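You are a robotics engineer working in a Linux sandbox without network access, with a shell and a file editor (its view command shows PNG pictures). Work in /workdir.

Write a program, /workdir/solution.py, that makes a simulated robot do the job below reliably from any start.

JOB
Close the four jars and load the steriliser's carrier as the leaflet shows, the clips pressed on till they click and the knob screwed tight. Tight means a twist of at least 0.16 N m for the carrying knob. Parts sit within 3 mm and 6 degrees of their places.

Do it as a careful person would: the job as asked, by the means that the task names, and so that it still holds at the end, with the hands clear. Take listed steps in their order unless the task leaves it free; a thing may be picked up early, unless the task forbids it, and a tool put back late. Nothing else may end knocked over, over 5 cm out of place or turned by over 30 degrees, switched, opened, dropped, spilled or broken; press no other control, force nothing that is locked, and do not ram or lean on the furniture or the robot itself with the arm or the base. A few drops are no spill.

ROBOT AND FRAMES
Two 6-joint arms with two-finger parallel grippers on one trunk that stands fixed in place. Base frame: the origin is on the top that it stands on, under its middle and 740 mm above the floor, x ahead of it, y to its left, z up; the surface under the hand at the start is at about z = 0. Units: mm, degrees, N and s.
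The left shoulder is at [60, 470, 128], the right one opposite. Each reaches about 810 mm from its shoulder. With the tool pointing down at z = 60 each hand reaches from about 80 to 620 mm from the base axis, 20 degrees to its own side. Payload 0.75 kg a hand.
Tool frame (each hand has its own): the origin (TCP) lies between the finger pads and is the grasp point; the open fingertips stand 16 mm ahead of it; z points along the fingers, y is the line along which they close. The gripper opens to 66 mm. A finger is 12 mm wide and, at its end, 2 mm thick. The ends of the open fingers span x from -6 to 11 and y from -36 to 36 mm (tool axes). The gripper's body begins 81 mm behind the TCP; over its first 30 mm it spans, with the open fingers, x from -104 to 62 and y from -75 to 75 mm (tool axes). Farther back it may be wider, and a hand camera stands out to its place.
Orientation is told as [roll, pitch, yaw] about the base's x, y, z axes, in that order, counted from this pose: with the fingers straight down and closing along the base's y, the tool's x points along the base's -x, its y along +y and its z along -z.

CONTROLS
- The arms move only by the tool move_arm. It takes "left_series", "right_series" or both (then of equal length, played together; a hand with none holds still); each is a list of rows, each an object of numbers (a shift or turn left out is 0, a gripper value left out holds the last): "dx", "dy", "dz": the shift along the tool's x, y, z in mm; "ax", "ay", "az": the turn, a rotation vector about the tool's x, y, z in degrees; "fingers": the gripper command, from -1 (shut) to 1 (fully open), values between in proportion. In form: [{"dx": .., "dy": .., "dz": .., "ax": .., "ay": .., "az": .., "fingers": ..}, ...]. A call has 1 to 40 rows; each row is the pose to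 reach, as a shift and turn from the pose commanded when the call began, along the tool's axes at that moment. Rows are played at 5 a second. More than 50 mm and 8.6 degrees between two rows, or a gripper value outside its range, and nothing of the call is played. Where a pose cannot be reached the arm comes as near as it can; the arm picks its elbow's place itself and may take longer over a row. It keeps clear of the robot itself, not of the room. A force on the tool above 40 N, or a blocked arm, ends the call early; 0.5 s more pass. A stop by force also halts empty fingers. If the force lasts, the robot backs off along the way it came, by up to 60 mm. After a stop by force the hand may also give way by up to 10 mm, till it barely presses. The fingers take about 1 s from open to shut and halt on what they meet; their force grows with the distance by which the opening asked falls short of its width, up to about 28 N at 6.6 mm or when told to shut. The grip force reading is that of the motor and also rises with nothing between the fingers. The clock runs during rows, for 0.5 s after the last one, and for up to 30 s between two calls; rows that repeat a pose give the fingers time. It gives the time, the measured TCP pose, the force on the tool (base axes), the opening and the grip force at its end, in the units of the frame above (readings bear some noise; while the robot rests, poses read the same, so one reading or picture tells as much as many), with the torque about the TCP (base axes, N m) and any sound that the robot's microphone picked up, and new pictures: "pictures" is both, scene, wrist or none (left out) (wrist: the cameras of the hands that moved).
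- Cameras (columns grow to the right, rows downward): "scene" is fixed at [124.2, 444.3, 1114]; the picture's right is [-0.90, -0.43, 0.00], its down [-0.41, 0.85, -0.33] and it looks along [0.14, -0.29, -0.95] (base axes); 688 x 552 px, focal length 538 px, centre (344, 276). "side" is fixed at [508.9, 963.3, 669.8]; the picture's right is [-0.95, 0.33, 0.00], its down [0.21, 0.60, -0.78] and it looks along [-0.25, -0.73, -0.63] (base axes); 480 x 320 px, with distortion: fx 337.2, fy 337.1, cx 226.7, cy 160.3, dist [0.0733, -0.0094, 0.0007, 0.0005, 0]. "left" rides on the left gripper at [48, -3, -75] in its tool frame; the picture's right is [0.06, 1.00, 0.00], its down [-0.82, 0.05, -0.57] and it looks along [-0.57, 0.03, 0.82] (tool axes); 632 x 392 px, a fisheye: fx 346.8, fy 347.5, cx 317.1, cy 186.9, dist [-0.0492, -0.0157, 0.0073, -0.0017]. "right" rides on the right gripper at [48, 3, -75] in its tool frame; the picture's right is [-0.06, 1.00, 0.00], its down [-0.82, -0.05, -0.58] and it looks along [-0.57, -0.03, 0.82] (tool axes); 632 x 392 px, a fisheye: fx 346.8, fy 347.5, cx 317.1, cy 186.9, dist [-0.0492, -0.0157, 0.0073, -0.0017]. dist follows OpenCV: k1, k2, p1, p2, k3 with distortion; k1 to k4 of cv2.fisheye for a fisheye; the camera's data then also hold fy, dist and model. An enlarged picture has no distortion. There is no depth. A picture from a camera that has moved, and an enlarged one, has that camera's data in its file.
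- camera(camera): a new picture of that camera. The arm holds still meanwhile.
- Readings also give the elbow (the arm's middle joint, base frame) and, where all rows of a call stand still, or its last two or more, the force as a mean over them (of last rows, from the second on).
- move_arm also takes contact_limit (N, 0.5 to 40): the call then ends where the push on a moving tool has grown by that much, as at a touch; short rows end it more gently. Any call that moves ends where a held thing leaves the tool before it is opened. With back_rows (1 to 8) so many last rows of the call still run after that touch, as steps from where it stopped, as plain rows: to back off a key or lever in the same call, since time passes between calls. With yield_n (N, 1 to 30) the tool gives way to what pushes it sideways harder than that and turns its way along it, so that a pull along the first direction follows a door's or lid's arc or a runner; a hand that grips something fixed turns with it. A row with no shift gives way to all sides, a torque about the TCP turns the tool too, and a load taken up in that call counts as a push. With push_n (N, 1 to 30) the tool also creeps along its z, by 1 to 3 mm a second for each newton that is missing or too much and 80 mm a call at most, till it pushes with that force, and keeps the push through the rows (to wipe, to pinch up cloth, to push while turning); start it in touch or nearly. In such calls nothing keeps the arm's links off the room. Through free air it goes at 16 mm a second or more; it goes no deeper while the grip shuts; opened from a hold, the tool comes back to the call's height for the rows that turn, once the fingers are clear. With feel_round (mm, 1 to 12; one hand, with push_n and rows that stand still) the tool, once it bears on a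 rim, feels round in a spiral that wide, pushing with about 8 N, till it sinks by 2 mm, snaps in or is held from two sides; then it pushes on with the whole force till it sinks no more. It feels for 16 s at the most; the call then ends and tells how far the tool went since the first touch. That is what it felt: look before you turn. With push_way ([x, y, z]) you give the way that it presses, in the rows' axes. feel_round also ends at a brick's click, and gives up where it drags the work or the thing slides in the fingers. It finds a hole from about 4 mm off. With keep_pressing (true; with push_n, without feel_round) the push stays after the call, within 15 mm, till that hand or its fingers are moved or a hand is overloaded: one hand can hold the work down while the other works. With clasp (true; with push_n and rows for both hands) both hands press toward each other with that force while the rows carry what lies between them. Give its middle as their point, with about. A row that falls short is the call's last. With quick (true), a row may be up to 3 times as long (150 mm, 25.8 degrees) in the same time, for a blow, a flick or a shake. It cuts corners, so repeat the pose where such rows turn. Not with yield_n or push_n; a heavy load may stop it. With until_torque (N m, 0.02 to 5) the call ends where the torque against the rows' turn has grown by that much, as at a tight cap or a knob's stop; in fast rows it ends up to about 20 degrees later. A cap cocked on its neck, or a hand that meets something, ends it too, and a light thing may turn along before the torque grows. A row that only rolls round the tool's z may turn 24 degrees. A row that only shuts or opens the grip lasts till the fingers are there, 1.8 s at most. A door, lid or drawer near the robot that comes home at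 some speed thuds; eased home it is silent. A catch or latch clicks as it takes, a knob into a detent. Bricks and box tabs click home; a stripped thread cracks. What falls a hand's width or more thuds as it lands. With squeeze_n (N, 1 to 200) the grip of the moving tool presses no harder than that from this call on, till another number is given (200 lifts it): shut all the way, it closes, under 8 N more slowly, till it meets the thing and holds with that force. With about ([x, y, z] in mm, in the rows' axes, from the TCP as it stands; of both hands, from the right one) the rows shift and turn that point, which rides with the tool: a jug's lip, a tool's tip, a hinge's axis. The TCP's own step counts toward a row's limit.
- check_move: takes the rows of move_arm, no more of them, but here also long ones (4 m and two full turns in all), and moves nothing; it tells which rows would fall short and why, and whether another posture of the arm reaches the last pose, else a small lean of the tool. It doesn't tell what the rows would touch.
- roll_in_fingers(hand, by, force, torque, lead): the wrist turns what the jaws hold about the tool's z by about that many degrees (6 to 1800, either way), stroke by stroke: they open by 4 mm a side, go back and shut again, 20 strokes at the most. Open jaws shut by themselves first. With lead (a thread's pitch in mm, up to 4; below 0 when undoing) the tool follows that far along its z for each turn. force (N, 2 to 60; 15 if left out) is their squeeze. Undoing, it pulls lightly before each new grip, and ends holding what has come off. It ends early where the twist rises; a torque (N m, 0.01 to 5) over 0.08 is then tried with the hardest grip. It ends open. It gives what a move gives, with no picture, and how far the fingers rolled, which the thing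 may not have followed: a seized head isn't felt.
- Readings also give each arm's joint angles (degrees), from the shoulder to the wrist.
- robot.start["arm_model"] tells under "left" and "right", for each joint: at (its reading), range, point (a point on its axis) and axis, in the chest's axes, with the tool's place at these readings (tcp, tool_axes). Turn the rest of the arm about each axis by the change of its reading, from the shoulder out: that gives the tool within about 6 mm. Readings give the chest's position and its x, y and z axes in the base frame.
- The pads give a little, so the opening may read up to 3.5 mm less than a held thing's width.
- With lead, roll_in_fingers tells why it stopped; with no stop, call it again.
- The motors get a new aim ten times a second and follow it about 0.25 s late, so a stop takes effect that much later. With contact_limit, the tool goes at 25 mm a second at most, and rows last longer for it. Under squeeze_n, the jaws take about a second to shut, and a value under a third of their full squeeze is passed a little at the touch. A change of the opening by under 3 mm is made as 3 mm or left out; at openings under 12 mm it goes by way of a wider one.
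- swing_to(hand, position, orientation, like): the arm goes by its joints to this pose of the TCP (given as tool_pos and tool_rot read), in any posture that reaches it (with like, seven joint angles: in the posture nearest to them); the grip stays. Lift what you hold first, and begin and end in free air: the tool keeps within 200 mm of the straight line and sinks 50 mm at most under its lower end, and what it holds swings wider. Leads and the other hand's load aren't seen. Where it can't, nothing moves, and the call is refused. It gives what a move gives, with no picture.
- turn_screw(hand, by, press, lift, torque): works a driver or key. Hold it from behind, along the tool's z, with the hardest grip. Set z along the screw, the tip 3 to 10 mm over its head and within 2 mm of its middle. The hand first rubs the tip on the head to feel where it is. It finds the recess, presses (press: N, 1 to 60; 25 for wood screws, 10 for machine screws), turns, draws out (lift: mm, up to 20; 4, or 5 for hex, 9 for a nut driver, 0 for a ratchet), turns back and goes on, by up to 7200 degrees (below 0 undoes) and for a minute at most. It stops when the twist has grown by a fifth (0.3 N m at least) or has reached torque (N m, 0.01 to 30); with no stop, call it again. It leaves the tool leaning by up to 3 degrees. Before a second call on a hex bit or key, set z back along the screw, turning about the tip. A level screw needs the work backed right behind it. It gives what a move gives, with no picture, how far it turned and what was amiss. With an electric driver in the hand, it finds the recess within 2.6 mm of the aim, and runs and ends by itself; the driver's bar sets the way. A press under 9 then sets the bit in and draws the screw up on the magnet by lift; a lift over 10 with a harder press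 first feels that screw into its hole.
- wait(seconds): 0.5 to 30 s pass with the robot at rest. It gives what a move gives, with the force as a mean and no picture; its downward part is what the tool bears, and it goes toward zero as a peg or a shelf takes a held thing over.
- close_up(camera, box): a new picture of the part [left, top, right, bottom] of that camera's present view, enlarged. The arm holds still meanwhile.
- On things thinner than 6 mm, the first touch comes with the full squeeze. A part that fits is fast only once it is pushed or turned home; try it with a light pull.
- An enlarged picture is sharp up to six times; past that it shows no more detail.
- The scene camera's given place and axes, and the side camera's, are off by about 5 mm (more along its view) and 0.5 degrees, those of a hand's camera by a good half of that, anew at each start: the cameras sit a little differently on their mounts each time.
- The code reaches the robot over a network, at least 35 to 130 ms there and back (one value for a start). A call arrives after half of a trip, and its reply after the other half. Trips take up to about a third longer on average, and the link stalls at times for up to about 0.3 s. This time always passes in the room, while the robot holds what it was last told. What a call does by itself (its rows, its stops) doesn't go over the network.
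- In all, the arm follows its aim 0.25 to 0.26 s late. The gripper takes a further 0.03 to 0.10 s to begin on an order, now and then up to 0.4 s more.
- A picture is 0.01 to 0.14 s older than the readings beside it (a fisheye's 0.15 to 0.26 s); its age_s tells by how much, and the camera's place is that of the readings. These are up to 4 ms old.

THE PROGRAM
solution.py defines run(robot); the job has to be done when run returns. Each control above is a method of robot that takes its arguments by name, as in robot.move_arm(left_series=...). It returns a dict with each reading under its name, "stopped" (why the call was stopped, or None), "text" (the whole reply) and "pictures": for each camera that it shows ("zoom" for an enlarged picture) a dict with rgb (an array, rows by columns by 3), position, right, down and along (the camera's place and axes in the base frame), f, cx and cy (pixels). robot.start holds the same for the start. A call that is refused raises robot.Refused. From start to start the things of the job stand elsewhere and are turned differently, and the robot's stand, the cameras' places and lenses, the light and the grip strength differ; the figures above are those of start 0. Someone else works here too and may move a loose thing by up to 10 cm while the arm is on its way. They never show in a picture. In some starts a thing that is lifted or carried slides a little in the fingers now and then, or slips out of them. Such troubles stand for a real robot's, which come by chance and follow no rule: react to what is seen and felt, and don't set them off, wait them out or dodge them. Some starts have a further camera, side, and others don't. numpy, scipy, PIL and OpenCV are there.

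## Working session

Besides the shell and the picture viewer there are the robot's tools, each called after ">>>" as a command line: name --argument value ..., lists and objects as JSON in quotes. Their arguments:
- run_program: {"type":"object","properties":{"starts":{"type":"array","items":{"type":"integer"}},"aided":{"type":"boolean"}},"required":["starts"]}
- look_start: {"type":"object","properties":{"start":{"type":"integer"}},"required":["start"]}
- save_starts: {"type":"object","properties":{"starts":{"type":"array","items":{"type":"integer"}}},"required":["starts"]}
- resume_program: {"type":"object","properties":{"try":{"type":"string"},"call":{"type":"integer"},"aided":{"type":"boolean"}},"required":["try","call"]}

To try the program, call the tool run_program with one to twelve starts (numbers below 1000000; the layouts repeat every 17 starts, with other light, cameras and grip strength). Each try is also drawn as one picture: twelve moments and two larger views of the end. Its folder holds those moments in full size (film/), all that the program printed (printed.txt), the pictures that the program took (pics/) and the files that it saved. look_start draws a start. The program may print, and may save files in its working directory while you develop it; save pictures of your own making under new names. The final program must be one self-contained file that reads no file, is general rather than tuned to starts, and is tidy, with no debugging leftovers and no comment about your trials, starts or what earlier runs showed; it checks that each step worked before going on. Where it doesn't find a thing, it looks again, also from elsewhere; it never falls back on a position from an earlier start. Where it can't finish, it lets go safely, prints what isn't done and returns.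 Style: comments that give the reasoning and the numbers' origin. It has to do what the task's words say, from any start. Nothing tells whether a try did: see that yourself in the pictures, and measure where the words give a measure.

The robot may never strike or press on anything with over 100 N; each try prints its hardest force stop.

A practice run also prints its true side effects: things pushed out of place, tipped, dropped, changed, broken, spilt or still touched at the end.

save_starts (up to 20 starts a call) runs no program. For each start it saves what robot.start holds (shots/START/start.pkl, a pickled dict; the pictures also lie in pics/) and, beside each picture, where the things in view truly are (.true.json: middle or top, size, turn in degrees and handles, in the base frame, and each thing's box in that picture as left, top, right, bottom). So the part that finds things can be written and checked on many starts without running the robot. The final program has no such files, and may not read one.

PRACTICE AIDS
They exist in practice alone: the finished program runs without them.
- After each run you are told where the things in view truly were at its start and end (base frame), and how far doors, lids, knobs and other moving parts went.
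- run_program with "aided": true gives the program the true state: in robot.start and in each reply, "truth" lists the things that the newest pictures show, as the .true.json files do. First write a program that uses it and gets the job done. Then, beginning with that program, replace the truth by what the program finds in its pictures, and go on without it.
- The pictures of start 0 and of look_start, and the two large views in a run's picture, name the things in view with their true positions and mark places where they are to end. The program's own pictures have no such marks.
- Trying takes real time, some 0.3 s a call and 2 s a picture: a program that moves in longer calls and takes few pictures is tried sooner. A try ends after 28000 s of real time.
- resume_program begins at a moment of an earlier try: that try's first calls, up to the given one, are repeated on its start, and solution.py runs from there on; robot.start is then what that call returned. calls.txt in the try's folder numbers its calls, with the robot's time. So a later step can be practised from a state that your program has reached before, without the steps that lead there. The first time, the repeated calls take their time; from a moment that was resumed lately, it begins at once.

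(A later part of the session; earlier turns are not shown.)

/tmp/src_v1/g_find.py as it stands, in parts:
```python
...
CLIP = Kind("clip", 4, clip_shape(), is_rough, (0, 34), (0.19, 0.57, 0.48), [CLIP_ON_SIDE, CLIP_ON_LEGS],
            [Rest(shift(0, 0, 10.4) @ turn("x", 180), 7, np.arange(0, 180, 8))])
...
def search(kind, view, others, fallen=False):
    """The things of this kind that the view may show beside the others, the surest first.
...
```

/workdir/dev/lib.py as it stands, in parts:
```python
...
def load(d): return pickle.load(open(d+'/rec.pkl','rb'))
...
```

```bash
cd /workdir; python3 - <<'E'
import pickle,numpy as np
calls=pickle.load(open('runs/060_start360/rec.pkl','rb'))[1]
last=None
for i,(n,k,r) in enumerate(calls):
    if isinstance(r,dict) and r.get('truth'):
        s=[t for t in r['truth'] if ('seal' in t['name'] or 'bean' in t['name']) and np.hypot(t['centre'][0]-443,t['centre'][1]-17)<15]
        key=[(t['name'][:6],t['centre'],t['yaw']) for t in s]
        if len(s)==2 and (last is None or abs(key[1][2]-last[1][2])>0.5): print(i+1,key);last=key
E
grep -E "TROUBLE|plan |PLACED|LET GO|SQUARED|PRESSED|CLIP" runs/060_start360/out.txt | awk -F'[][]' '($2>300 && $2<1220)' | cut -c1-110
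```

```text
383 [('bean j', [441.0, 18.0, 53.0], -33.0), ('rubber', [445.0, 18.0, 101.0], -45.0)]
386 [('bean j', [441.0, 19.0, 53.0], -33.0), ('rubber', [441.0, 20.0, 100.0], -43.0)]
907 [('bean j', [442.0, 20.0, 53.0], -33.0), ('rubber', [445.0, 21.0, 96.0], -44.0)]
939 [('bean j', [441.0, 18.0, 53.0], -33.0), ('rubber', [443.0, 17.0, 94.0], -42.0)]
953 [('bean j', [441.0, 18.0, 53.0], -32.0), ('rubber', [442.0, 19.0, 107.0], -36.0)]
974 [('bean j', [441.0, 19.0, 53.0], -32.0), ('rubber', [444.0, 17.0, 94.0], -33.0)]
975 [('bean j', [441.0, 19.0, 53.0], -32.0), ('rubber', [444.0, 17.0, 94.0], -34.0)]
1216 [('bean j', [442.0, 18.0, 53.0], -32.0), ('rubber', [445.0, 15.0, 92.0], -33.0)]
[329] LET GO seal [-0.26  0.42  1.29] 0.2780317047964047 1.3558708088380893
[329] PLACED seal [ 0.   -0.    1.29] 0.2780317047964047 1.3558708088380893 t 555.5
[329] plan [('right', 111, 15, [412.0, 54.0])] 2.53
[335] TROUBLE the seal is not where it was ['  File "solution.py", line 2184, in look_at', '           ~~~~~~~
[345] plan [('right', 72, 15, [412.0, 54.0])] 2.64
[352] TROUBLE the seal is not where it was ['  File "solution.py", line 2184, in look_at', '           ~~~~~~~
[362] plan [('right', 82, 15, [412.0, 54.0])] 2.88
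[395] LET GO seal [-0.91  1.06  3.65] 0.6391019563350824 1.5062947289186484
[395] PLACED seal [0.   0.   3.65] 0.6391019563350824 1.5062947289186484 t 668.5
[395] plan [('right', 0, 0, [110.0, 120.0]), ('left', 0, 0, [318.0, 142.0])] 2.71
[401] TROUBLE the seal is not where it was ['  File "solution.py", line 2184, in look_at', '           ~~~~~~~
[474] plan [('left', 1, 10, [411.0, 146.0])] 1.2
[516] LET GO seal [-0.22 -0.9   1.4 ] -0.40073200212466986 1.4706623244060684
[516] PLACED seal [0.  0.  1.4] -0.40073200212466986 1.4706623244060684 t 922.2
[516] plan [('right', 0, 0, [110.0, 120.0]), ('left', 0, 0, [318.0, 142.0])] 2.75
[546] plan [('left', 0, 0, [318.0, 142.0])] 1.42
[588] LET GO seal [ 0.52 -0.16  1.39] 0.5635796281275418 1.4910503714351073
[588] PLACED seal [0.   0.   1.39] 0.5635796281275418 1.4910503714351073 t 1044.1
[588] plan [('left', 0, 0, [412.0, 145.0])] 1.07
[594] TROUBLE the lid is not where it was ['  File "solution.py", line 2184, in look_at', '           ~~~~~~~~
[603] plan [('left', 1, 10, [412.0, 145.0])] 1.13
[609] TROUBLE the lid is not where it was ['  File "solution.py", line 2184, in look_at', '           ~~~~~~~~
[618] plan [('left', 2, 10, [412.0, 145.0])] 1.13
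[625] TROUBLE the lid is not where it was ['  File "solution.py", line 2184, in look_at', '           ~~~~~~~~
[634] plan [('left', 3, 20, [412.0, 145.0])] 1.28
[650] TROUBLE the left arm was stopped: stopped in row 5 (left hand): the held thing left the tool; the comman
[652] TROUBLE the lid is not where it was ['  File "solution.py", line 2772, in recover', '    ~~~~~~~~~~~~~~~
[663] plan [('left', 4, 20, [412.0, 145.0])] 1.3
[694] LET GO lid [-0.49 -0.38  1.13] 0.3030054628467651 0.31353321295070863
[694] PLACED lid [-0.49 -0.38  1.13] 0.3030054628467651 0.31353321295070863 t 1216.3
[694] plan [('left', 0, 0, [318.0, 142.0])] 1.08
[710] TROUBLE the left arm was stopped: stopped in row 7 (left hand): the held thing left the tool; the comman
[712] TROUBLE the lid is not where it was ['  File "solution.py", line 2772, in recover', '    ~~~~~~~~~~~~~~~
[723] plan [('left', 2, 10, [318.0, 142.0])] 1.15
[742] TROUBLE the left arm was stopped: stopped in row 5 (left hand): the held thing left the tool; the comman
[744] TROUBLE the lid is not where it was ['  File "solution.py", line 2772, in recover', '    ~~~~~~~~~~~~~~~
[755] plan [('left', 1, 10, [319.0, 141.0])] 1.12
[761] TROUBLE the lid is not where it was ['  File "solution.py", line 2184, in look_at', '           ~~~~~~~~
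[770] plan [('left', 3, 20, [320.0, 50.0])] 1.28
[801] LET GO lid [ 0.61 -0.09  0.85] -0.06221759340758126 0.22748537369233748
[801] PLACED lid [ 0.61 -0.09  0.85] -0.06221759340758126 0.22748537369233748 t 1370.8
[801] plan [('left', 0, 0, [319.0, 141.0])] 1.1
[833] LET GO lid [ 0.58 -0.02  1.1 ] -0.8304562303595446 0.14608184463777293
[833] PLACED lid [ 0.58 -0.02  1.1 ] -0.8304562303595446 0.14608184463777293 t 1410.8
[833] plan [('right', 19, 135, [430.0, -451.0]), ('right', 8, 40, [412.0, 57.0])] 5.13
[869] plan [('right', 8, 40, [412.0, 57.0])] 2.11
[914] TROUBLE the lid is not where it was ['  File "solution.py", line 2184, in look_at', '           ~~~~~~~~
[927] plan [('left', 2, 10, [412.0, 58.0])] 1.23
[964] LET GO lid [ 2.29 -0.17  3.15] 0.4994734408463728 4.539238240525555
[977] SQUARED under lid
[995] PRESSED [ 1.27 -0.26  1.48] 0.3236236399305401 1.1979705635477447
[995] PLACED lid [ 1.27 -0.26  1.48] 0.3236236399305401 1.1979705635477447 t 1674.0
[995] plan [('right', 6, 60, [321.0, 50.0])] 2.68
[1005] TROUBLE the clip is not where it was ['  File "solution.py", line 2184, in look_at', '           ~~~~~~
[1018] plan [('left', 6, 60, [321.0, 50.0])] 2.78
[1052] LET GO clip [1.16 0.69 2.83] 0.08605625075531975 0.6873098354304067
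[1054] CLIP [1.16 0.69 2.83] 0.08605625075531975 0.6873098354304067
[1064] PLACED clip [0. 0. 0.] 0.0 0.0 t 1797.5
[1064] plan [('right', 7, 60, [110.0, 200.0]), ('left', 9, 15, [415.0, 53.0])] 3.72
[1074] TROUBLE the clip is not where it was ['  File "solution.py", line 2184, in look_at', '           ~~~~~~
[1084] plan [('right', 4, 45, [110.0, 200.0]), ('left', 9, 15, [415.0, 53.0])] 3.65
[1109] plan [('left', 9, 15, [415.0, 53.0])] 1.4
[1157] LET GO clip [0.02 1.16 1.27] -0.165600292265367 0.4161421991707061
[1159] CLIP [-0.54  4.88  1.27] -0.165600292265367 0.4161421991707061
[1159] TROUBLE the clip sits askew ['  File "solution.py", line 2567, in mount', '    ~~~~~~~~~~~~~~~^^^^^^^^^
[1159] plan [('right', 12, 30, [412.0, 53.0])] 1.56
[1200] LET GO clip [-0.45  2.35  3.15] 0.23821517352990895 0.384137432782233
[1202] CLIP [0.12 1.35 3.15] 0.23821517352990895 0.384137432782233
[1216] PLACED clip [0. 0. 0.] 0.0 0.0 t 2038.5
[1216] TROUBLE the clip cannot be brought to its place from where it seems to be ['                      ~~~~^
```

```bash
cd /workdir; cat > /tmp/t33.py <<'E'
import re,glob,numpy as np
rows=[]
for f in sorted(glob.glob('runs/05[346]_*/out.txt')+glob.glob('runs/060_*/out.txt')):
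    L=open(f).read().splitlines()
    for i,l in enumerate(L):
        if '] CLIP' in l:
            m=re.search(r'measure seal moved \[([^\]]*)\] score (\S+) seen (\S+)',L[i-1])
            if m: rows.append((*np.array(m[1].split(),float),float(m[2]),float(m[3]),f[5:17],l.split()[0]))
a=np.array([r[:8] for r in rows]);np.set_printoptions(precision=2,suppress=True)
print(len(a));print(np.percentile(np.abs(a),[1,5,50,90,99,100],axis=0))
for r in sorted(rows,key=lambda r:-abs(r[5]))[:8]: print(np.array(r[:8]),r[8:])
for r in sorted(rows,key=lambda r:r[6])[:6]: print(np.array(r[:8]),r[8:])
E
python3 /tmp/t33.py; grep -n "^SEAL\|^LID" -A3 src/g_find.py src/f_shapes.py | head -30
```

```text
152
[[0.01 0.01 0.01 0.   0.   0.02 0.5  0.08]
 [0.02 0.04 0.05 0.01 0.01 0.04 0.67 0.21]
 [0.4  0.39 0.5  0.11 0.12 0.52 0.81 0.46]
 [0.93 1.05 0.93 0.33 0.3  1.47 0.92 0.63]
 [2.68 1.51 1.56 0.5  0.53 2.15 0.98 0.79]
 [3.7  2.34 1.75 0.53 0.69 2.29 1.   0.95]]
[0.51 1.33 0.12 0.01 0.01 2.29 0.7  0.63] ('053_start325', '[646]')
[ 3.28  0.19 -0.83  0.01  0.29  2.23  0.78  0.56] ('054_start341', '[802]')
[-0.98  0.28 -0.07 -0.08  0.02  2.08  0.87  0.58] ('054_start332', '[699]')
[-0.23  0.82  0.09  0.2  -0.18 -2.07  0.92  0.48] ('060_start355', '[844]')
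[-0.71 -0.69 -0.84  0.29 -0.1  -1.96  0.78  0.62] ('053_start320', '[892]')
[-0.84  1.26  0.55  0.43 -0.27 -1.96  0.84  0.39] ('054_start331', '[802]')
[ 0.53  0.17 -0.77  0.08 -0.13 -1.95  0.77  0.68] ('056_start344', '[915]')
[ 0.49  0.36 -0.41 -0.01  0.1   1.93  0.71  0.6 ] ('054_start341', '[844]')
[ 0.39 -0.21 -0.61  0.2  -0.12  1.03  0.35  0.95] ('054_start335', '[667]')
[ 0.39 -0.52 -0.01 -0.06 -0.03  0.36  0.5   0.49] ('053_start318', '[686]')
[ 0.97  0.6   0.18  0.03 -0.47 -0.32  0.5   0.75] ('060_start360', '[1202]')
[-3.7  -0.69 -0.06 -0.01 -0.    1.9   0.53  0.65] ('060_start360', '[1159]')
[ 0.33 -0.25 -0.7   0.31  0.12 -0.96  0.56  0.25] ('053_start318', '[757]')
[-0.22  0.94 -1.75 -0.06  0.09  0.99  0.6   0.79] ('053_start329', '[847]')
src/g_find.py:80:LID_ON_EDGE, LID_OVERTURNED = Rest(overturned(90, 11, 28.5), 12), Rest(overturned(180, 17, 0), 12, [0])
src/g_find.py-81-KNOB_ON_SIDE = Rest(overturned(90, 22, 18), 28)
src/g_find.py-82-CLIP_ON_SIDE = Rest(shift(0, 0, 7) @ turn("x", 90) @ shift(0, 0, 6), 7)
src/g_find.py-83-CLIP_ON_LEGS = Rest(shift(0, 0, 23.4), 7, np.arange(0, 180, 8))
--
src/g_find.py:92:SEAL = Kind("seal", 4, seal_shape(), has_hue(16, 9), (22, 29), (0.35, 0.6, 0.48), [Rest(shift(0, 0, 16), 20)],
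src/g_find.py-93-            [Rest(np.eye(4), 3)])
src/g_find.py-94-# The fruit is vivid in the open mouth, and dull through the glass of a jar that has fallen over.
src/g_find.py-95-JARS = [Kind(name + " jar", 1, JAR_SHAPE, has_hue(hue, width), (0, 25), (0.25, 0.35, 0.36), [upright(45), JAR_ON_SIDE],
--
src/g_find.py:99:LID = Kind("lid", 4, LID_SHAPE, has_tint(0.92, 0.95, 0.04), (0, 28), (0.25, 0.6, 0.6), [upright(12)],
src/g_find.py-100-           [LID_OVERTURNED, LID_ON_EDGE])
src/g_find.py-101-KNOB = Kind("knob", 1, KNOB_SHAPE, is_dark, (0, 18), (0.6, 0.55, 0.55), [upright(28)],
src/g_find.py-102-            [Rest(overturned(180, 33, 0), 28, [0]), KNOB_ON_SIDE])
--
src/f_shapes.py:62:LID_SHAPE = Shape(lathe(
src/f_shapes.py-63-    (0, 0, UNSEEN), (15.5, 0, (0.4, 0.4, 0.4)), (18.2, 6.9, (0.3, 0.3, 0.3)), (28.5, 6.9, (0.2, 1, 0.2)),
src/f_shapes.py-64-    (28.5, 15.4, (0, 1, 0.2)), (27, 17, (0, 1, 0.3)), (0, 17, UNSEEN)))
src/f_shapes.py-65-KNOB_SHAPE = Shape(lathe(
```

```bash
cd /workdir && ls && wc -l src/* && cat mk.sh && cat dev/cur.py && cat final.py
```

```text
dev
final.py
mk.sh
mont.py
pics
runs
shots
solution.py
src
start0
   121 src/a_geometry.py
    89 src/b_camera.py
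   353 src/c_arm.py
   152 src/d_room.py
   235 src/e_edges.py
   103 src/f_shapes.py
   243 src/g_find.py
   422 src/h_bench.py
   267 src/i_plan.py
   395 src/j_hands.py
   486 src/k_job.py
  2866 total
#!/bin/bash
cd /workdir; cat src/[a-z]_*.py dev/cur.py "$@" dev/rec.py > solution.py; python3 -c "import ast;ast.parse(open('solution.py').read())"
RESUME=[]
"""Build the final solution.py: src/ without the DEV lines; then some static checks."""
import glob,re,ast,builtins,collections,sys
text=''
for f in sorted(glob.glob('src/[a-z]_*.py')):
    part=''.join(l for l in open(f) if not l.rstrip().endswith('# DEV'))
    text+=('\n\n' if text else '')+part.strip('\n')+'\n'
out=sys.argv[1] if len(sys.argv)>1 else 'solution.py'
open(out,'w').write(text)
tree=ast.parse(text)
print(out,len(text.splitlines()),'lines; longest',max(map(len,text.splitlines())),'; over 120:',sum(len(l)>120 for l in text.splitlines()))
defined=collections.Counter();used=collections.Counter()
for n in ast.walk(tree):
    if isinstance(n,(ast.FunctionDef,ast.ClassDef)): defined[n.name]+=1
    elif isinstance(n,ast.Name): (used if isinstance(n.ctx,ast.Load) else defined)[n.id]+=1
    elif isinstance(n,ast.Attribute): (used if isinstance(n.ctx,ast.Load) else defined)['.'+n.attr]+=1
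    elif isinstance(n,ast.arg): defined[n.arg]+=1
    elif isinstance(n,ast.alias): defined[(n.asname or n.name).split('.')[0]]+=1
    elif isinstance(n,ast.ExceptHandler) and n.name: defined[n.name]+=1
print('undefined:',[k for k in used if k[0]!='.' and k not in defined and not hasattr(builtins,k)])
print('unused:',[k for k in defined if k.lstrip('.') not in used and '.'+k.lstrip('.') not in used and not k.startswith('_') and k!='run'])
for fn in [n for n in ast.walk(tree) if isinstance(n,ast.FunctionDef)]:
    st={n.id for n in ast.walk(fn) if isinstance(n,ast.Name) and isinstance(n.ctx,ast.Store)}|{a.arg for a in fn.args.args}
    ld={n.id for n in ast.walk(fn) if isinstance(n,ast.Name) and isinstance(n.ctx,ast.Load)}
    if st-ld-{'_','self'}: print('  local unused in',fn.name,st-ld-{'_','self'})
print('suspicious:',re.findall(r'(?i)\b(?:DEV|truth|open\(|pickle|debug|trial|start \d+|TODO)\b',text))
```

```bash
cd /workdir && cat src/k_job*
```

```text
# ---------------------------------------------------------------------------------------------
# The job
# ---------------------------------------------------------------------------------------------

# The knob drops 3.5 mm over its stud before the thread begins; it sinks by 1.25 mm a turn.
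THREAD, PITCH = 8.5, 1.25
TIGHT = 0.42    # N m as read: twice what is asked, with the wrist's friction on top


class Seat:
    """A place for one thing, given in the carrier's frame. In a stack it is centred on what is below."""

    def __init__(self, kind, local, below=None):
        self.kind, self.local, self.below, self.thing = kind, local, below, None

    @property
    def stack(self):
        return [self.below.thing, *self.below.stack] if self.below else []

    @property
    def hosts(self):
        """The things below that tell the stack's middle. A lid has some play, and hardly shows."""
        return [thing for thing in self.stack if thing and thing.kind is not LID]

    def pose(self, carrier):
        pose = carrier.pose @ self.local
        if self.hosts:
            pose[:2, 3] = self.hosts[0].pose[:2, 3]
        return pose

    def centre_on(self, pose):
        """A jar has 2 mm of play in its ring, and may be pushed by what is put on it."""
        for host in self.hosts:
            host.pose[:2, 3] = pose[:2, 3]

    def miss(self, thing, carrier):
        """A thing's shift from this seat along the seat's axes, and its turn about the upright."""
        local = inverse(self.pose(carrier)) @ thing.pose
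        return local[:3, 3], wrap(bearing(local[:3, 0]), 360 / len(HANDLING[self.kind].turns))

    def holds(self, thing, carrier, pressed=True):
        """What is yet to be pressed home stands high and may lean, and the thermometer's tube has some play."""
        offset, yaw = self.miss(thing, carrier)
        high, leaning = (4.5, 3.5) if pressed and self.kind is not THERMOMETER else (7, 9)
        return length(offset[:2]) < 4.5 and abs(offset[2]) < high and lean(thing.pose) < leaning and abs(yaw) < 20


def leaflet_steps():
    """The leaflet's steps in their order, each a list of seats that may be filled in any order.

    Its view from above, with the tube at the top, gives each jar's ring and each seal's tab, and
    has all clips lie crosswise.
    """
    stacks = []
    for jar, ring, tab in zip(JARS, (135, 45, 225, 315), (135, 45, 45, 135)):
        foot, stack = turn("z", ring) @ shift(RING_RADIUS, 0, SEAT_LEVEL) @ turn("z", -ring), [None]
        for kind, height, yaw in ((jar, 0, 0), (SEAL, 77, tab), (LID, 74.1, 0), (CLIP, 91.1, 0)):
            stack.append(Seat(kind, foot @ shift(0, 0, height) @ turn("z", yaw), stack[-1]))
        stacks.append(stack[1:])
    knob, thermometer = Seat(KNOB, shift(0, 0, WASHER_TOP)), Seat(THERMOMETER, shift(0, TUBE_Y, SEAT_LEVEL))
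    return [*map(list, zip(*stacks)), [knob], [thermometer]]


def askew(tools, direction):
    """A cost for fingers that do not close along this direction."""
    return 2 * np.sin(np.radians(bearing(tools[:, :3, 1]) - bearing(direction))) ** 2


def all_round(pose, make, height, *rest):
    """The tool poses that make() gives for each tilt, at each turn about the pose's z axis."""
    tilted = np.array([make(height, tilt, *rest) for tilt in TILTS])
    return ((pose @ turn("z", ROUND))[:, None] @ tilted).reshape(-1, 4, 4)


class Job(Hands):
    SPARE_TRIES = 10    # for each thing

    def __init__(self, robot):
        super().__init__(robot)
        self.steps = leaflet_steps()
        self.failures = []      # (thing, arm, grip) of the moves that went wrong
        self.move = None
        self.false_alarms = 0   # how often a hand has missed the carrier in this step, though it stood in its place
        self.handy = set()      # things that need not be brought out before their turn
        self.tight = False

    @property
    def seated(self):
        return [seat.thing for step in self.steps for seat in step if seat.thing]

    def loose(self, kind):
        return [thing for thing in self.all(kind) if thing not in self.seated]

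    # ----- one thing

    def choose(self, seats):
        """The next thing and its seat: as few things as possible should have to change hands."""
        things = list(dict.fromkeys(thing for seat in seats for thing in self.loose(seat.kind)))
        handling = HANDLING[seats[0].kind]
        places = np.array([seat.pose(self.carrier) for seat in seats])
        at_things = grip_costs(self.arms, handling, np.array([thing.pose for thing in things]))
        costs = np.minimum(at_things[:, None] + 1.5 * grip_costs(self.arms, handling, places), 4).min(3)
        for (i, thing), (j, seat) in itertools.product(enumerate(things), enumerate(seats)):
            costs[i, j] += 1e3 * (thing.kind is not seat.kind) + 2 * [move[0] for move in self.failures].count(thing)
            # One that lies askew on a seat has to be seen to before another is put there.
            costs[i, j] -= 100 * (length((thing.pose - places[j])[:2, 3]) < 35)
        pairs = zip(*optimize.linear_sum_assignment(costs.min(2)))
        i, j = min(pairs, key=lambda pair: np.min(costs[pair] + [arm in self.parked for arm in self.arms]))
        return things[i], seats[j]

    def fetch(self, thing, seat, coming=()):
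        """Get the thing into a grip that can seat it, by way of the table where it needs another.

        With blocks that are yet to come, it is only brought to a place where it can wait.
        """
        for _ in range(6):
            under = [other for other in self.seated if length((other.pose - thing.pose)[:2, 3]) < 20]
            here, there = self.blocks(thing, *under), self.blocks(thing, *seat.stack)
            self.move = thing, None, None
            arm, grip, stop = plan(self.arms, thing, seat.pose(self.carrier), here, there,
                                   [failure[1:] for failure in self.failures], coming)
            self.move = thing, arm, grip
            arm.heard = ""
            self.take(arm, thing, grip, here)
            if thing.kind is CLIP and under and self.snaps_on():
                return self.let_go(seat.pose(self.carrier))
            self.raise_load(here)
            if stop is None:
                return
            self.put_down(stop, [*here, *coming])
            if coming:
                return
        raise Trouble(f"the {thing.kind.name} does not get to its place")

    def snaps_on(self):
        """A clip that is to be set straight may snap on as it is gripped, and would carry its jar off."""
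        load, arm = self.load, self.load.arm
        self.lift(shift(0, 0, 10) @ load.taken_at)
        if "snap" in arm.heard:
            arm.go(arm.line(load.taken_at), pace=5)
        return "snap" in arm.heard

    def bring_out(self, seat):
        """Move the things of this seat's kind that the closed jars would hem in, while a hand gets at them."""
        # The jars have 2 mm of play, and what only the scene camera has seen is known to about 4 mm.
        coming = [part + block(0, 0, 4, 6) for upper in itertools.chain(*self.steps[:4])
                  for part in Thing(upper.kind, upper.pose(self.carrier)).blocks()]
        for thing in self.loose(seat.kind):
            if thing not in self.handy:
                now, later = (picking_costs(self.arms, thing, blocks).min()
                              for blocks in (self.blocks(thing), self.blocks(thing, *self.all(*JARS)) + coming))
                if later > now + 0.5 and len(self.failures) < 3:
                    log('BRING OUT',thing.kind.name,thing.middle,now,later)  # DEV
                    self.fetch(thing, seat, coming)
                if np.isfinite(min(now, later)):    # else a loose jar may be in the way, which will go
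                    self.handy.add(thing)

    def put_in(self, seat):
        """Lower the load into its seat. Where it lands on the rim, it is lifted and aimed anew."""
        load = self.load
        # Where the hand keeps missing the carrier, the scene camera's measure of it has to do.
        hosts = seat.hosts or [self.carrier] * (self.false_alarms < 2)
        load.arm.heard = ""
        for _ in range(3):
            tool = self.carry(seat.pose(self.carrier), self.blocks(load.thing, *seat.stack), hosts)
            self.cur=(tool,seat);snap(self)  # DEV
            mouth = load.handling.mouth
            if seat.kind is KNOB:
                if self.lower(tool, mouth, THREAD - 4) < mouth + 2 and self.start_thread(tool):
                    return tool
            elif self.lower(tool, mouth, load.grip.drop or -1.5) < max(0.6 * mouth, load.grip.drop + 4.5):
                return tool
            load.arm.go(load.arm.line(shift(0, 0, load.handling.lift) @ tool), pace=10)
        raise Trouble(f"the {seat.kind.name} does not go in")

    def fill(self, thing, seat):
        # What was lost from sight may have been found in its seat; then only seals and clips are set anew.
        if not self.load and (seat.kind in (SEAL, CLIP) or not seat.holds(thing, self.carrier)):
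            self.fetch(thing, seat)
        if self.load:
            self.mount(thing, seat)
        seat.thing = thing
        log('PLACED',thing.kind.name,*seat.miss(thing,self.carrier),lean(thing.pose),'t',max(a.reply['t'] for a in self.arms));truth(thing.kind.name,thing.middle);snap(self)  # DEV

    def mount(self, thing, seat):
        """Put the held thing into its seat, see that it sits true, and press it home if it needs that."""
        arm = self.load.arm
        tool = self.put_in(seat)
        self.let_go()
        if seat.kind is KNOB:
            thing.pose = shift(0, 0, THREAD) @ seat.pose(self.carrier)
        elif seat.kind is CLIP and "snap" in arm.heard:
            thing.pose = seat.pose(self.carrier)    # a soft one snaps on while it is lowered
        else:
            drop = max(seat.miss(thing, self.carrier)[0][2] - 3, 0)     # what was let go above its seat has fallen in
            thing.pose = shift(0, 0, -drop) @ thing.pose
            thing.pose = self.look_at(arm, thing, tool, 5)
            log('LET GO',thing.kind.name,*seat.miss(thing,self.carrier),lean(thing.pose));truth(thing.kind.name,thing.middle)  # DEV
            if not seat.holds(thing, self.carrier, pressed=seat.kind in JARS):
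                raise Trouble(f"the {thing.kind.name} sits askew")
        if seat.kind is SEAL:
            self.true_seal(arm, thing, seat, tool)
        if seat.kind is LID:
            self.level_lid(arm, thing, seat, tool)
        if seat.kind is CLIP and "snap" not in arm.heard:
            self.press_clip(arm, thing, seat, tool)

    # ----- seals, lids and clips

    def press(self, arm, thing, seat, top, forces, direction=None):
        """Press with the shut fingertips on the thing's top, harder step by step, or till it snaps."""
        flat = shift(*thing.pose[:2, 3], seat.pose(self.carrier)[2, 3])
        tools = all_round(flat if direction is None else flat @ turn("z", bearing(direction)), touch, top)
        costs = 0 if direction is None else askew(tools, direction)
        tool = self.reach_over(arm, tools, 0, self.blocks(thing, *seat.stack), costs)
        arm.settle(shift(0, 0, 8) @ tool, TIP, UP, (0.8, 0.8, 2))
        arm.advance(shift(0, 0, -2) @ tool)
        for force in forces:
            log('  press',arm.miss(tool,TIP),arm.reply[arm.side+'_wrist_force'],arm.reply['stopped'],arm.reply.get('heard'))  # DEV
            if arm.stopped or "snap" in arm.heard:
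                break
            arm.bear_down(force)
        log('  press',arm.miss(tool,TIP),arm.reply[arm.side+'_wrist_force'],arm.reply['stopped'],arm.reply.get('heard'))  # DEV
        arm.go(arm.line(shift(0, 0, 20) @ tool), pace=10)

    def square_seal(self, arm, seal, seat, top):
        """Pinch seal and flange together. That centres the seal, and the jar is turned with its tab.

        A seal that is 3 mm off centre leans that way by 4 degrees, and so does its lid; top is the
        uppermost of the two. The fingers come down midway between seal and jar.
        """
        axis = shift(*seal.pose[:2, 3] - 22 * top.pose[:2, 2], SEAT_LEVEL)
        tools = all_round(axis, pinch, 74.5, 2)
        # A finger that came down on the tab would lever the ring off, so they keep over 40 degrees from it.
        from_tab = askew(tools, seal.pose[:3, 0])
        costs = min(lean(top.pose) / 2, 1) * askew(tools, top.pose[:3, 2]) - from_tab / 4
        tool = self.reach_over(arm, tools, FULL_OPENING, self.blocks(top, seal, *seat.stack),
                               np.where(from_tab < 0.85, np.inf, costs))
        arm.settle(tool, TIP, UP, (1.2, 1.2, 1.3))
        arm.set_fingers(0)
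        log('  pinched',arm.opening,arm.miss(tool,TIP))  # DEV
        _, yaw = seat.miss(seal, self.carrier)
        arm.advance(axis @ turn("z", -yaw) @ inverse(axis) @ tool)
        seat.centre_on(axis)
        seal.pose = shift(0, 0, 1) @ seat.pose(self.carrier)
        self.open_up(arm, FULL_OPENING)

    def true_seal(self, arm, seal, seat, tool):
        """Once it has been centred, a seal may still lean by 4 degrees on the chamfer of the jar's lip."""
        for done, leaning in enumerate((3, 4.8, 5.1, 5.4)):
            _, yaw = seat.miss(seal, self.carrier)
            if lean(seal.pose) < leaning and abs(yaw) < 2.5 + 0.5 * done:
                return seat.centre_on(seal.pose)
            self.square_seal(arm, seal, seat, seal)
            seal.pose = self.look_at(arm, seal, tool, 4)
            log('SQUARED',*seat.miss(seal,self.carrier),lean(seal.pose));truth('seal',seal.middle)  # DEV
        raise Trouble("the seal does not sit true")

    def level_lid(self, arm, lid, seat, tool):
        """A seal that leans is pushed home by way of its lid, since fingertips slip off the bare ring."""
        for leaning in (2, 3, 3.5):
            if lean(lid.pose) < leaning:
                return
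            if lean(lid.pose) > 3:
                self.square_seal(arm, seat.below.thing, seat.below, lid)
                log('SQUARED under lid')  # DEV
            self.press(arm, lid, seat, 17, [8, 8])
            arm.set_fingers(FULL_OPENING)
            lid.pose = shift(0, 0, 1) @ seat.pose(self.carrier)     # a fit that starts out leaning stays so
            lid.pose = self.look_at(arm, lid, tool, 4)
            log('PRESSED',*seat.miss(lid,self.carrier),lean(lid.pose));truth('lid',lid.middle);truth('seal',lid.middle);truth('jar',lid.middle)  # DEV
        if lean(lid.pose) > 5:
            raise Trouble("the lid does not lie flat")

    def press_clip(self, arm, clip, seat, tool):
        """Press till it snaps. That centres it, but only from close by, and it cannot be turned afterwards."""
        for _ in range(3):
            fit = self.fit(arm, seat.hosts[0], 3, settled=True)
            if fit.score > 0.5 and fit.seen > 0.25:
                seat.centre_on(fit.pose)
            offset, yaw = seat.miss(clip, self.carrier)
            log('CLIP',offset,yaw,lean(clip.pose))  # DEV
            if abs(offset[1]) > 2 or abs(yaw) > 3:
                raise Trouble("the clip sits askew")
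            # The robot ends a push at 40 N.
            self.press(arm, clip, seat, 10.4, [4] * 10, clip.pose[:3, 1])
            if "snap" in arm.heard:
                clip.pose = seat.pose(self.carrier)
                return
            arm.set_fingers(50)
            clip.pose = self.look_at(arm, clip, tool, 5)
        raise Trouble("the clip does not snap on")

    # ----- the knob

    @staticmethod
    def stroke(arm, tool):
        """The readings between which the wrist rolls the knob.

        A leaning tool tips its pads as it rolls, and is rolled only as far as keeps that under 11 degrees.
        """
        tilt = 180 - lean(tool)
        if tilt < 11:
            return -150, 150
        half = np.degrees(np.arcsin(np.sin(np.radians(11)) / np.sin(np.radians(tilt))))
        return np.clip(arm.solve(tool)[5] + [-half, half], -160, 160)

    @staticmethod
    def twist(arm):
        """The torque on the wrist's last joint. Its friction makes up about 0.05 N m of it."""
        return abs(arm.read_pose(arm.reply)[:3, 2] @ arm.reply[arm.side + "_wrist_torque"])

    def spin(self, arm, last, twists):
        """Roll the knob on to this reading of the wrist; tells whether it has met resistance.

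        With 14 N the pads slip at about 0.3 N m, which spares the thread when the knob seats. But
        slipping pads creep off the knob, so the roll is slow, and ends at any rise over the twists so far.
        """
        arm.set_fingers(0, 14)
        for part in np.diff(np.linspace(arm.aim[5], last, int((last - arm.aim[5]) / 100) + 2)):
            stopped = arm.roll(part, 8, until_torque=0.15)
            log('  roll',arm.joints[5].round(1),round(self.twist(arm),2),arm.tool()[:3,3],arm.reply[arm.side+'_wrist_force'],stopped,arm.reply.get('heard'))  # DEV
            if stopped or self.twist(arm) > np.median(twists) + 0.08:
                return True
            twists.append(self.twist(arm))
        return False

    def wring(self, arm):
        """Tighten with the full grip. The soft wrist gives 0.16 N m a degree, so single degrees dose it."""
        arm.set_fingers(0)
        twists = []
        while len(twists) < 14 and max(twists, default=0) < TIGHT:
            stopped = arm.roll(1, 2)
            log('  tighten',arm.joints[5].round(1),round(self.twist(arm),2),stopped,arm.reply.get('heard'))  # DEV
            if stopped:
                raise Trouble(f"the {arm.side} arm was stopped: {stopped}")
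            twists.append(self.twist(arm))
        # Where the pads slip short of that, a steady 0.3 N m still leaves 0.16 beyond the most friction.
        return twists[-1] >= TIGHT or np.mean(twists[-6:]) > 0.3

    def start_thread(self, tool):
        """Give the knob a first turn, and try with a pull of some 5 N whether the thread has taken."""
        arm = self.load.arm
        arm.roll(min(120, self.stroke(arm, tool)[1] - arm.aim[5]), 12, until_torque=0.25)
        before = arm.tool()
        arm.follow(arm.line(shift(0, 0, 8) @ before), pace=4, learn=False)
        log('PULL',arm.tool()[2,3]-before[2,3],arm.reply[arm.side+'_wrist_force'],arm.opening)  # DEV
        return arm.tool()[2, 3] - before[2, 3] < 4

    def tighten_knob(self):
        """Screw the knob down stroke by stroke, with the hand following it."""
        seat, handling = self.steps[4][0], HANDLING[KNOB]
        knob, place, blocks = seat.thing, seat.pose(self.carrier), self.blocks(seat.thing)
        costs = grip_costs(self.arms, handling, place[None], blocks)[0] + [2 * grip.cost for grip in handling.grips]
        best = np.unravel_index(costs.argmin(), costs.shape)
        arm, grip = self.arms[best[0]], handling.grips[best[1]]
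        self.use(arm)
        self.set_opening(arm, FULL_OPENING)
        tool = best_turn(arm, knob, grip, place, blocks)[0] @ grip.pose
        with contextlib.suppress(Lost):     # it cannot leave its post, which tells its place well enough
            knob.pose[:2, 3] = self.look_at(arm, knob, tool, 4, settled=True)[:2, 3]
        tool = shift(*(knob.pose - place)[:2, 3]) @ tool
        first, last = self.stroke(arm, tool)
        log('KNOB',arm.side,180-lean(tool),first,last,(knob.pose-place)[:3,3])  # DEV
        felt, twists = False, [0.14]    # the most friction that the wrist shows
        for done in range(int(3 * THREAD / PITCH * 360 / (last - first))):
            # Tipped pads may bind, so resistance is tried with a fresh grip in the middle of a stroke.
            roll = (first + last) / 2 if felt else first
            posture = np.append(arm.solve(shift(0, 0, knob.pose[2, 3] - WASHER_TOP) @ tool)[:5], roll)
            if not done:
                self.go_to(arm, arm.tool(posture) @ BACK_OFF)
            arm.go([posture], pace=40 if done else 10)
            arm.settle(arm.tool(posture), [0, 0, 0], UP, (0.8, 0.8, 2))
            tight = felt and self.wring(arm)
            felt = not felt and self.spin(arm, last, twists)
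            knob.pose[2, 3] = max(WASHER_TOP, knob.pose[2, 3] - PITCH * (arm.joints[5] - roll) / 360)
            arm.set_fingers(FULL_OPENING)
            if tight:
                break
        self.open_up(arm, FULL_OPENING)
        log('TIGHT',tight,done,knob.pose[:3,3],'t',arm.reply['t'])  # DEV
        with contextlib.suppress(Lost):     # unseen, its height goes by the turns
            knob.pose = self.look_at(arm, knob, tool, 4)
        log('TIGHT',knob.pose[:3,3])  # DEV
        if not tight or knob.pose[2, 3] > WASHER_TOP + 3.5:
            raise Trouble("the knob does not come tight on its washer")
        self.tight = True
        snap(self)  # DEV

    # ----- the whole job

    def attempt(self, action, tries):
        """Do something, and after each trouble put things in order and try again."""
        trouble = None
        for _ in range(tries):
            try:
                self.recover(trouble)
                return action()
            except Trouble as new:
                print("Trouble:", new)
                log('TROUBLE',new,_tb.format_exc().splitlines()[-6:-1:2]);snap(self)  # DEV
                trouble = new
                if self.move:
                    self.failures.append(self.move)
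                    self.move = None
        raise trouble

    def recover(self, trouble):
        """Free the hand, and find what has been lost."""
        if self.load:
            self.confirm_load()
            # The thermometer's stand has less play than its tube, so the thermometer is kept in hand.
            thing, rests = self.load.thing, self.load.handling.rests
            if rests:
                self.put_back()
                # What leant on something will hardly do so in the same way again.
                if np.abs(lean(np.array(rests)) - lean(thing.pose)).min() > 7:
                    raise Lost(thing, "may lie otherwise now")
        elif trouble:
            for arm in set(self.arms) - self.parked:
                self.step_back(arm, 0)
        if not isinstance(trouble, Lost):
            return
        lost = trouble.thing
        self.lost.append(lost)
        if lost in (self.carrier, *self.seated):
            # The carrier may have been pushed. Only what is missed three times is taken to have left it.
            pushed = self.follow_carrier(self.seated)
            self.false_alarms += lost is self.carrier and not pushed
            if pushed or lost is self.carrier or self.lost.count(lost) < 3:
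                return
            for seat in itertools.chain(*self.steps):
                if lost in (seat.thing, *seat.stack):
                    seat.thing = None
        self.things.remove(lost)
        self.find(lost.kind, lost)

    def advance(self):
        """Do the next thing in the first step of the leaflet that is not complete."""
        if self.steps[4][0].thing and not self.tight:
            return self.tighten_knob()
        seats, *later = filter(None, ([seat for seat in step if seat.thing is None] for step in self.steps))
        for step in later[:-1]:     # the thermometer, which comes last, can only wait in its stand
            self.bring_out(step[0])
        if not any(self.loose(seat.kind) for seat in seats):
            self.find(seats[0].kind)
            if not self.loose(seats[0].kind):
                raise Hopeless(f"no {seats[0].kind.name} is to be found")
        self.fill(*self.choose(seats))
        self.move, self.failures, self.false_alarms = None, [], 0

    def work(self):
        while self.undone():
            self.attempt(self.advance, self.SPARE_TRIES)

    def withdraw(self):
        """Set down what a hand still holds, and fold both arms away."""
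        for action in (self.confirm_load, self.put_back, self.set_down):
            if self.load:
                try_to(action)
        for arm in self.arms:
            try_to(self.park, arm)

    def undone(self):
        names = [seat.kind.name for step in self.steps for seat in step if seat.thing is None]
        return ([f"{name} not in place ({names.count(name)})" for name in dict.fromkeys(names)]
                + ["knob not tight"] * (not self.tight))


def try_to(action, *arguments):
    try:
        action(*arguments)
    except (Trouble, Hopeless) as trouble:
        print("Gave up:", trouble)


def run(robot):
    job = Job(robot)
    try_to(lambda: (job.attempt(job.set_up, 3), job.work()))
    job.withdraw()
    if job.undone():
        print("Not done:", "; ".join(job.undone()))
    else:
        print("The jars are closed and the carrier is loaded.")
```

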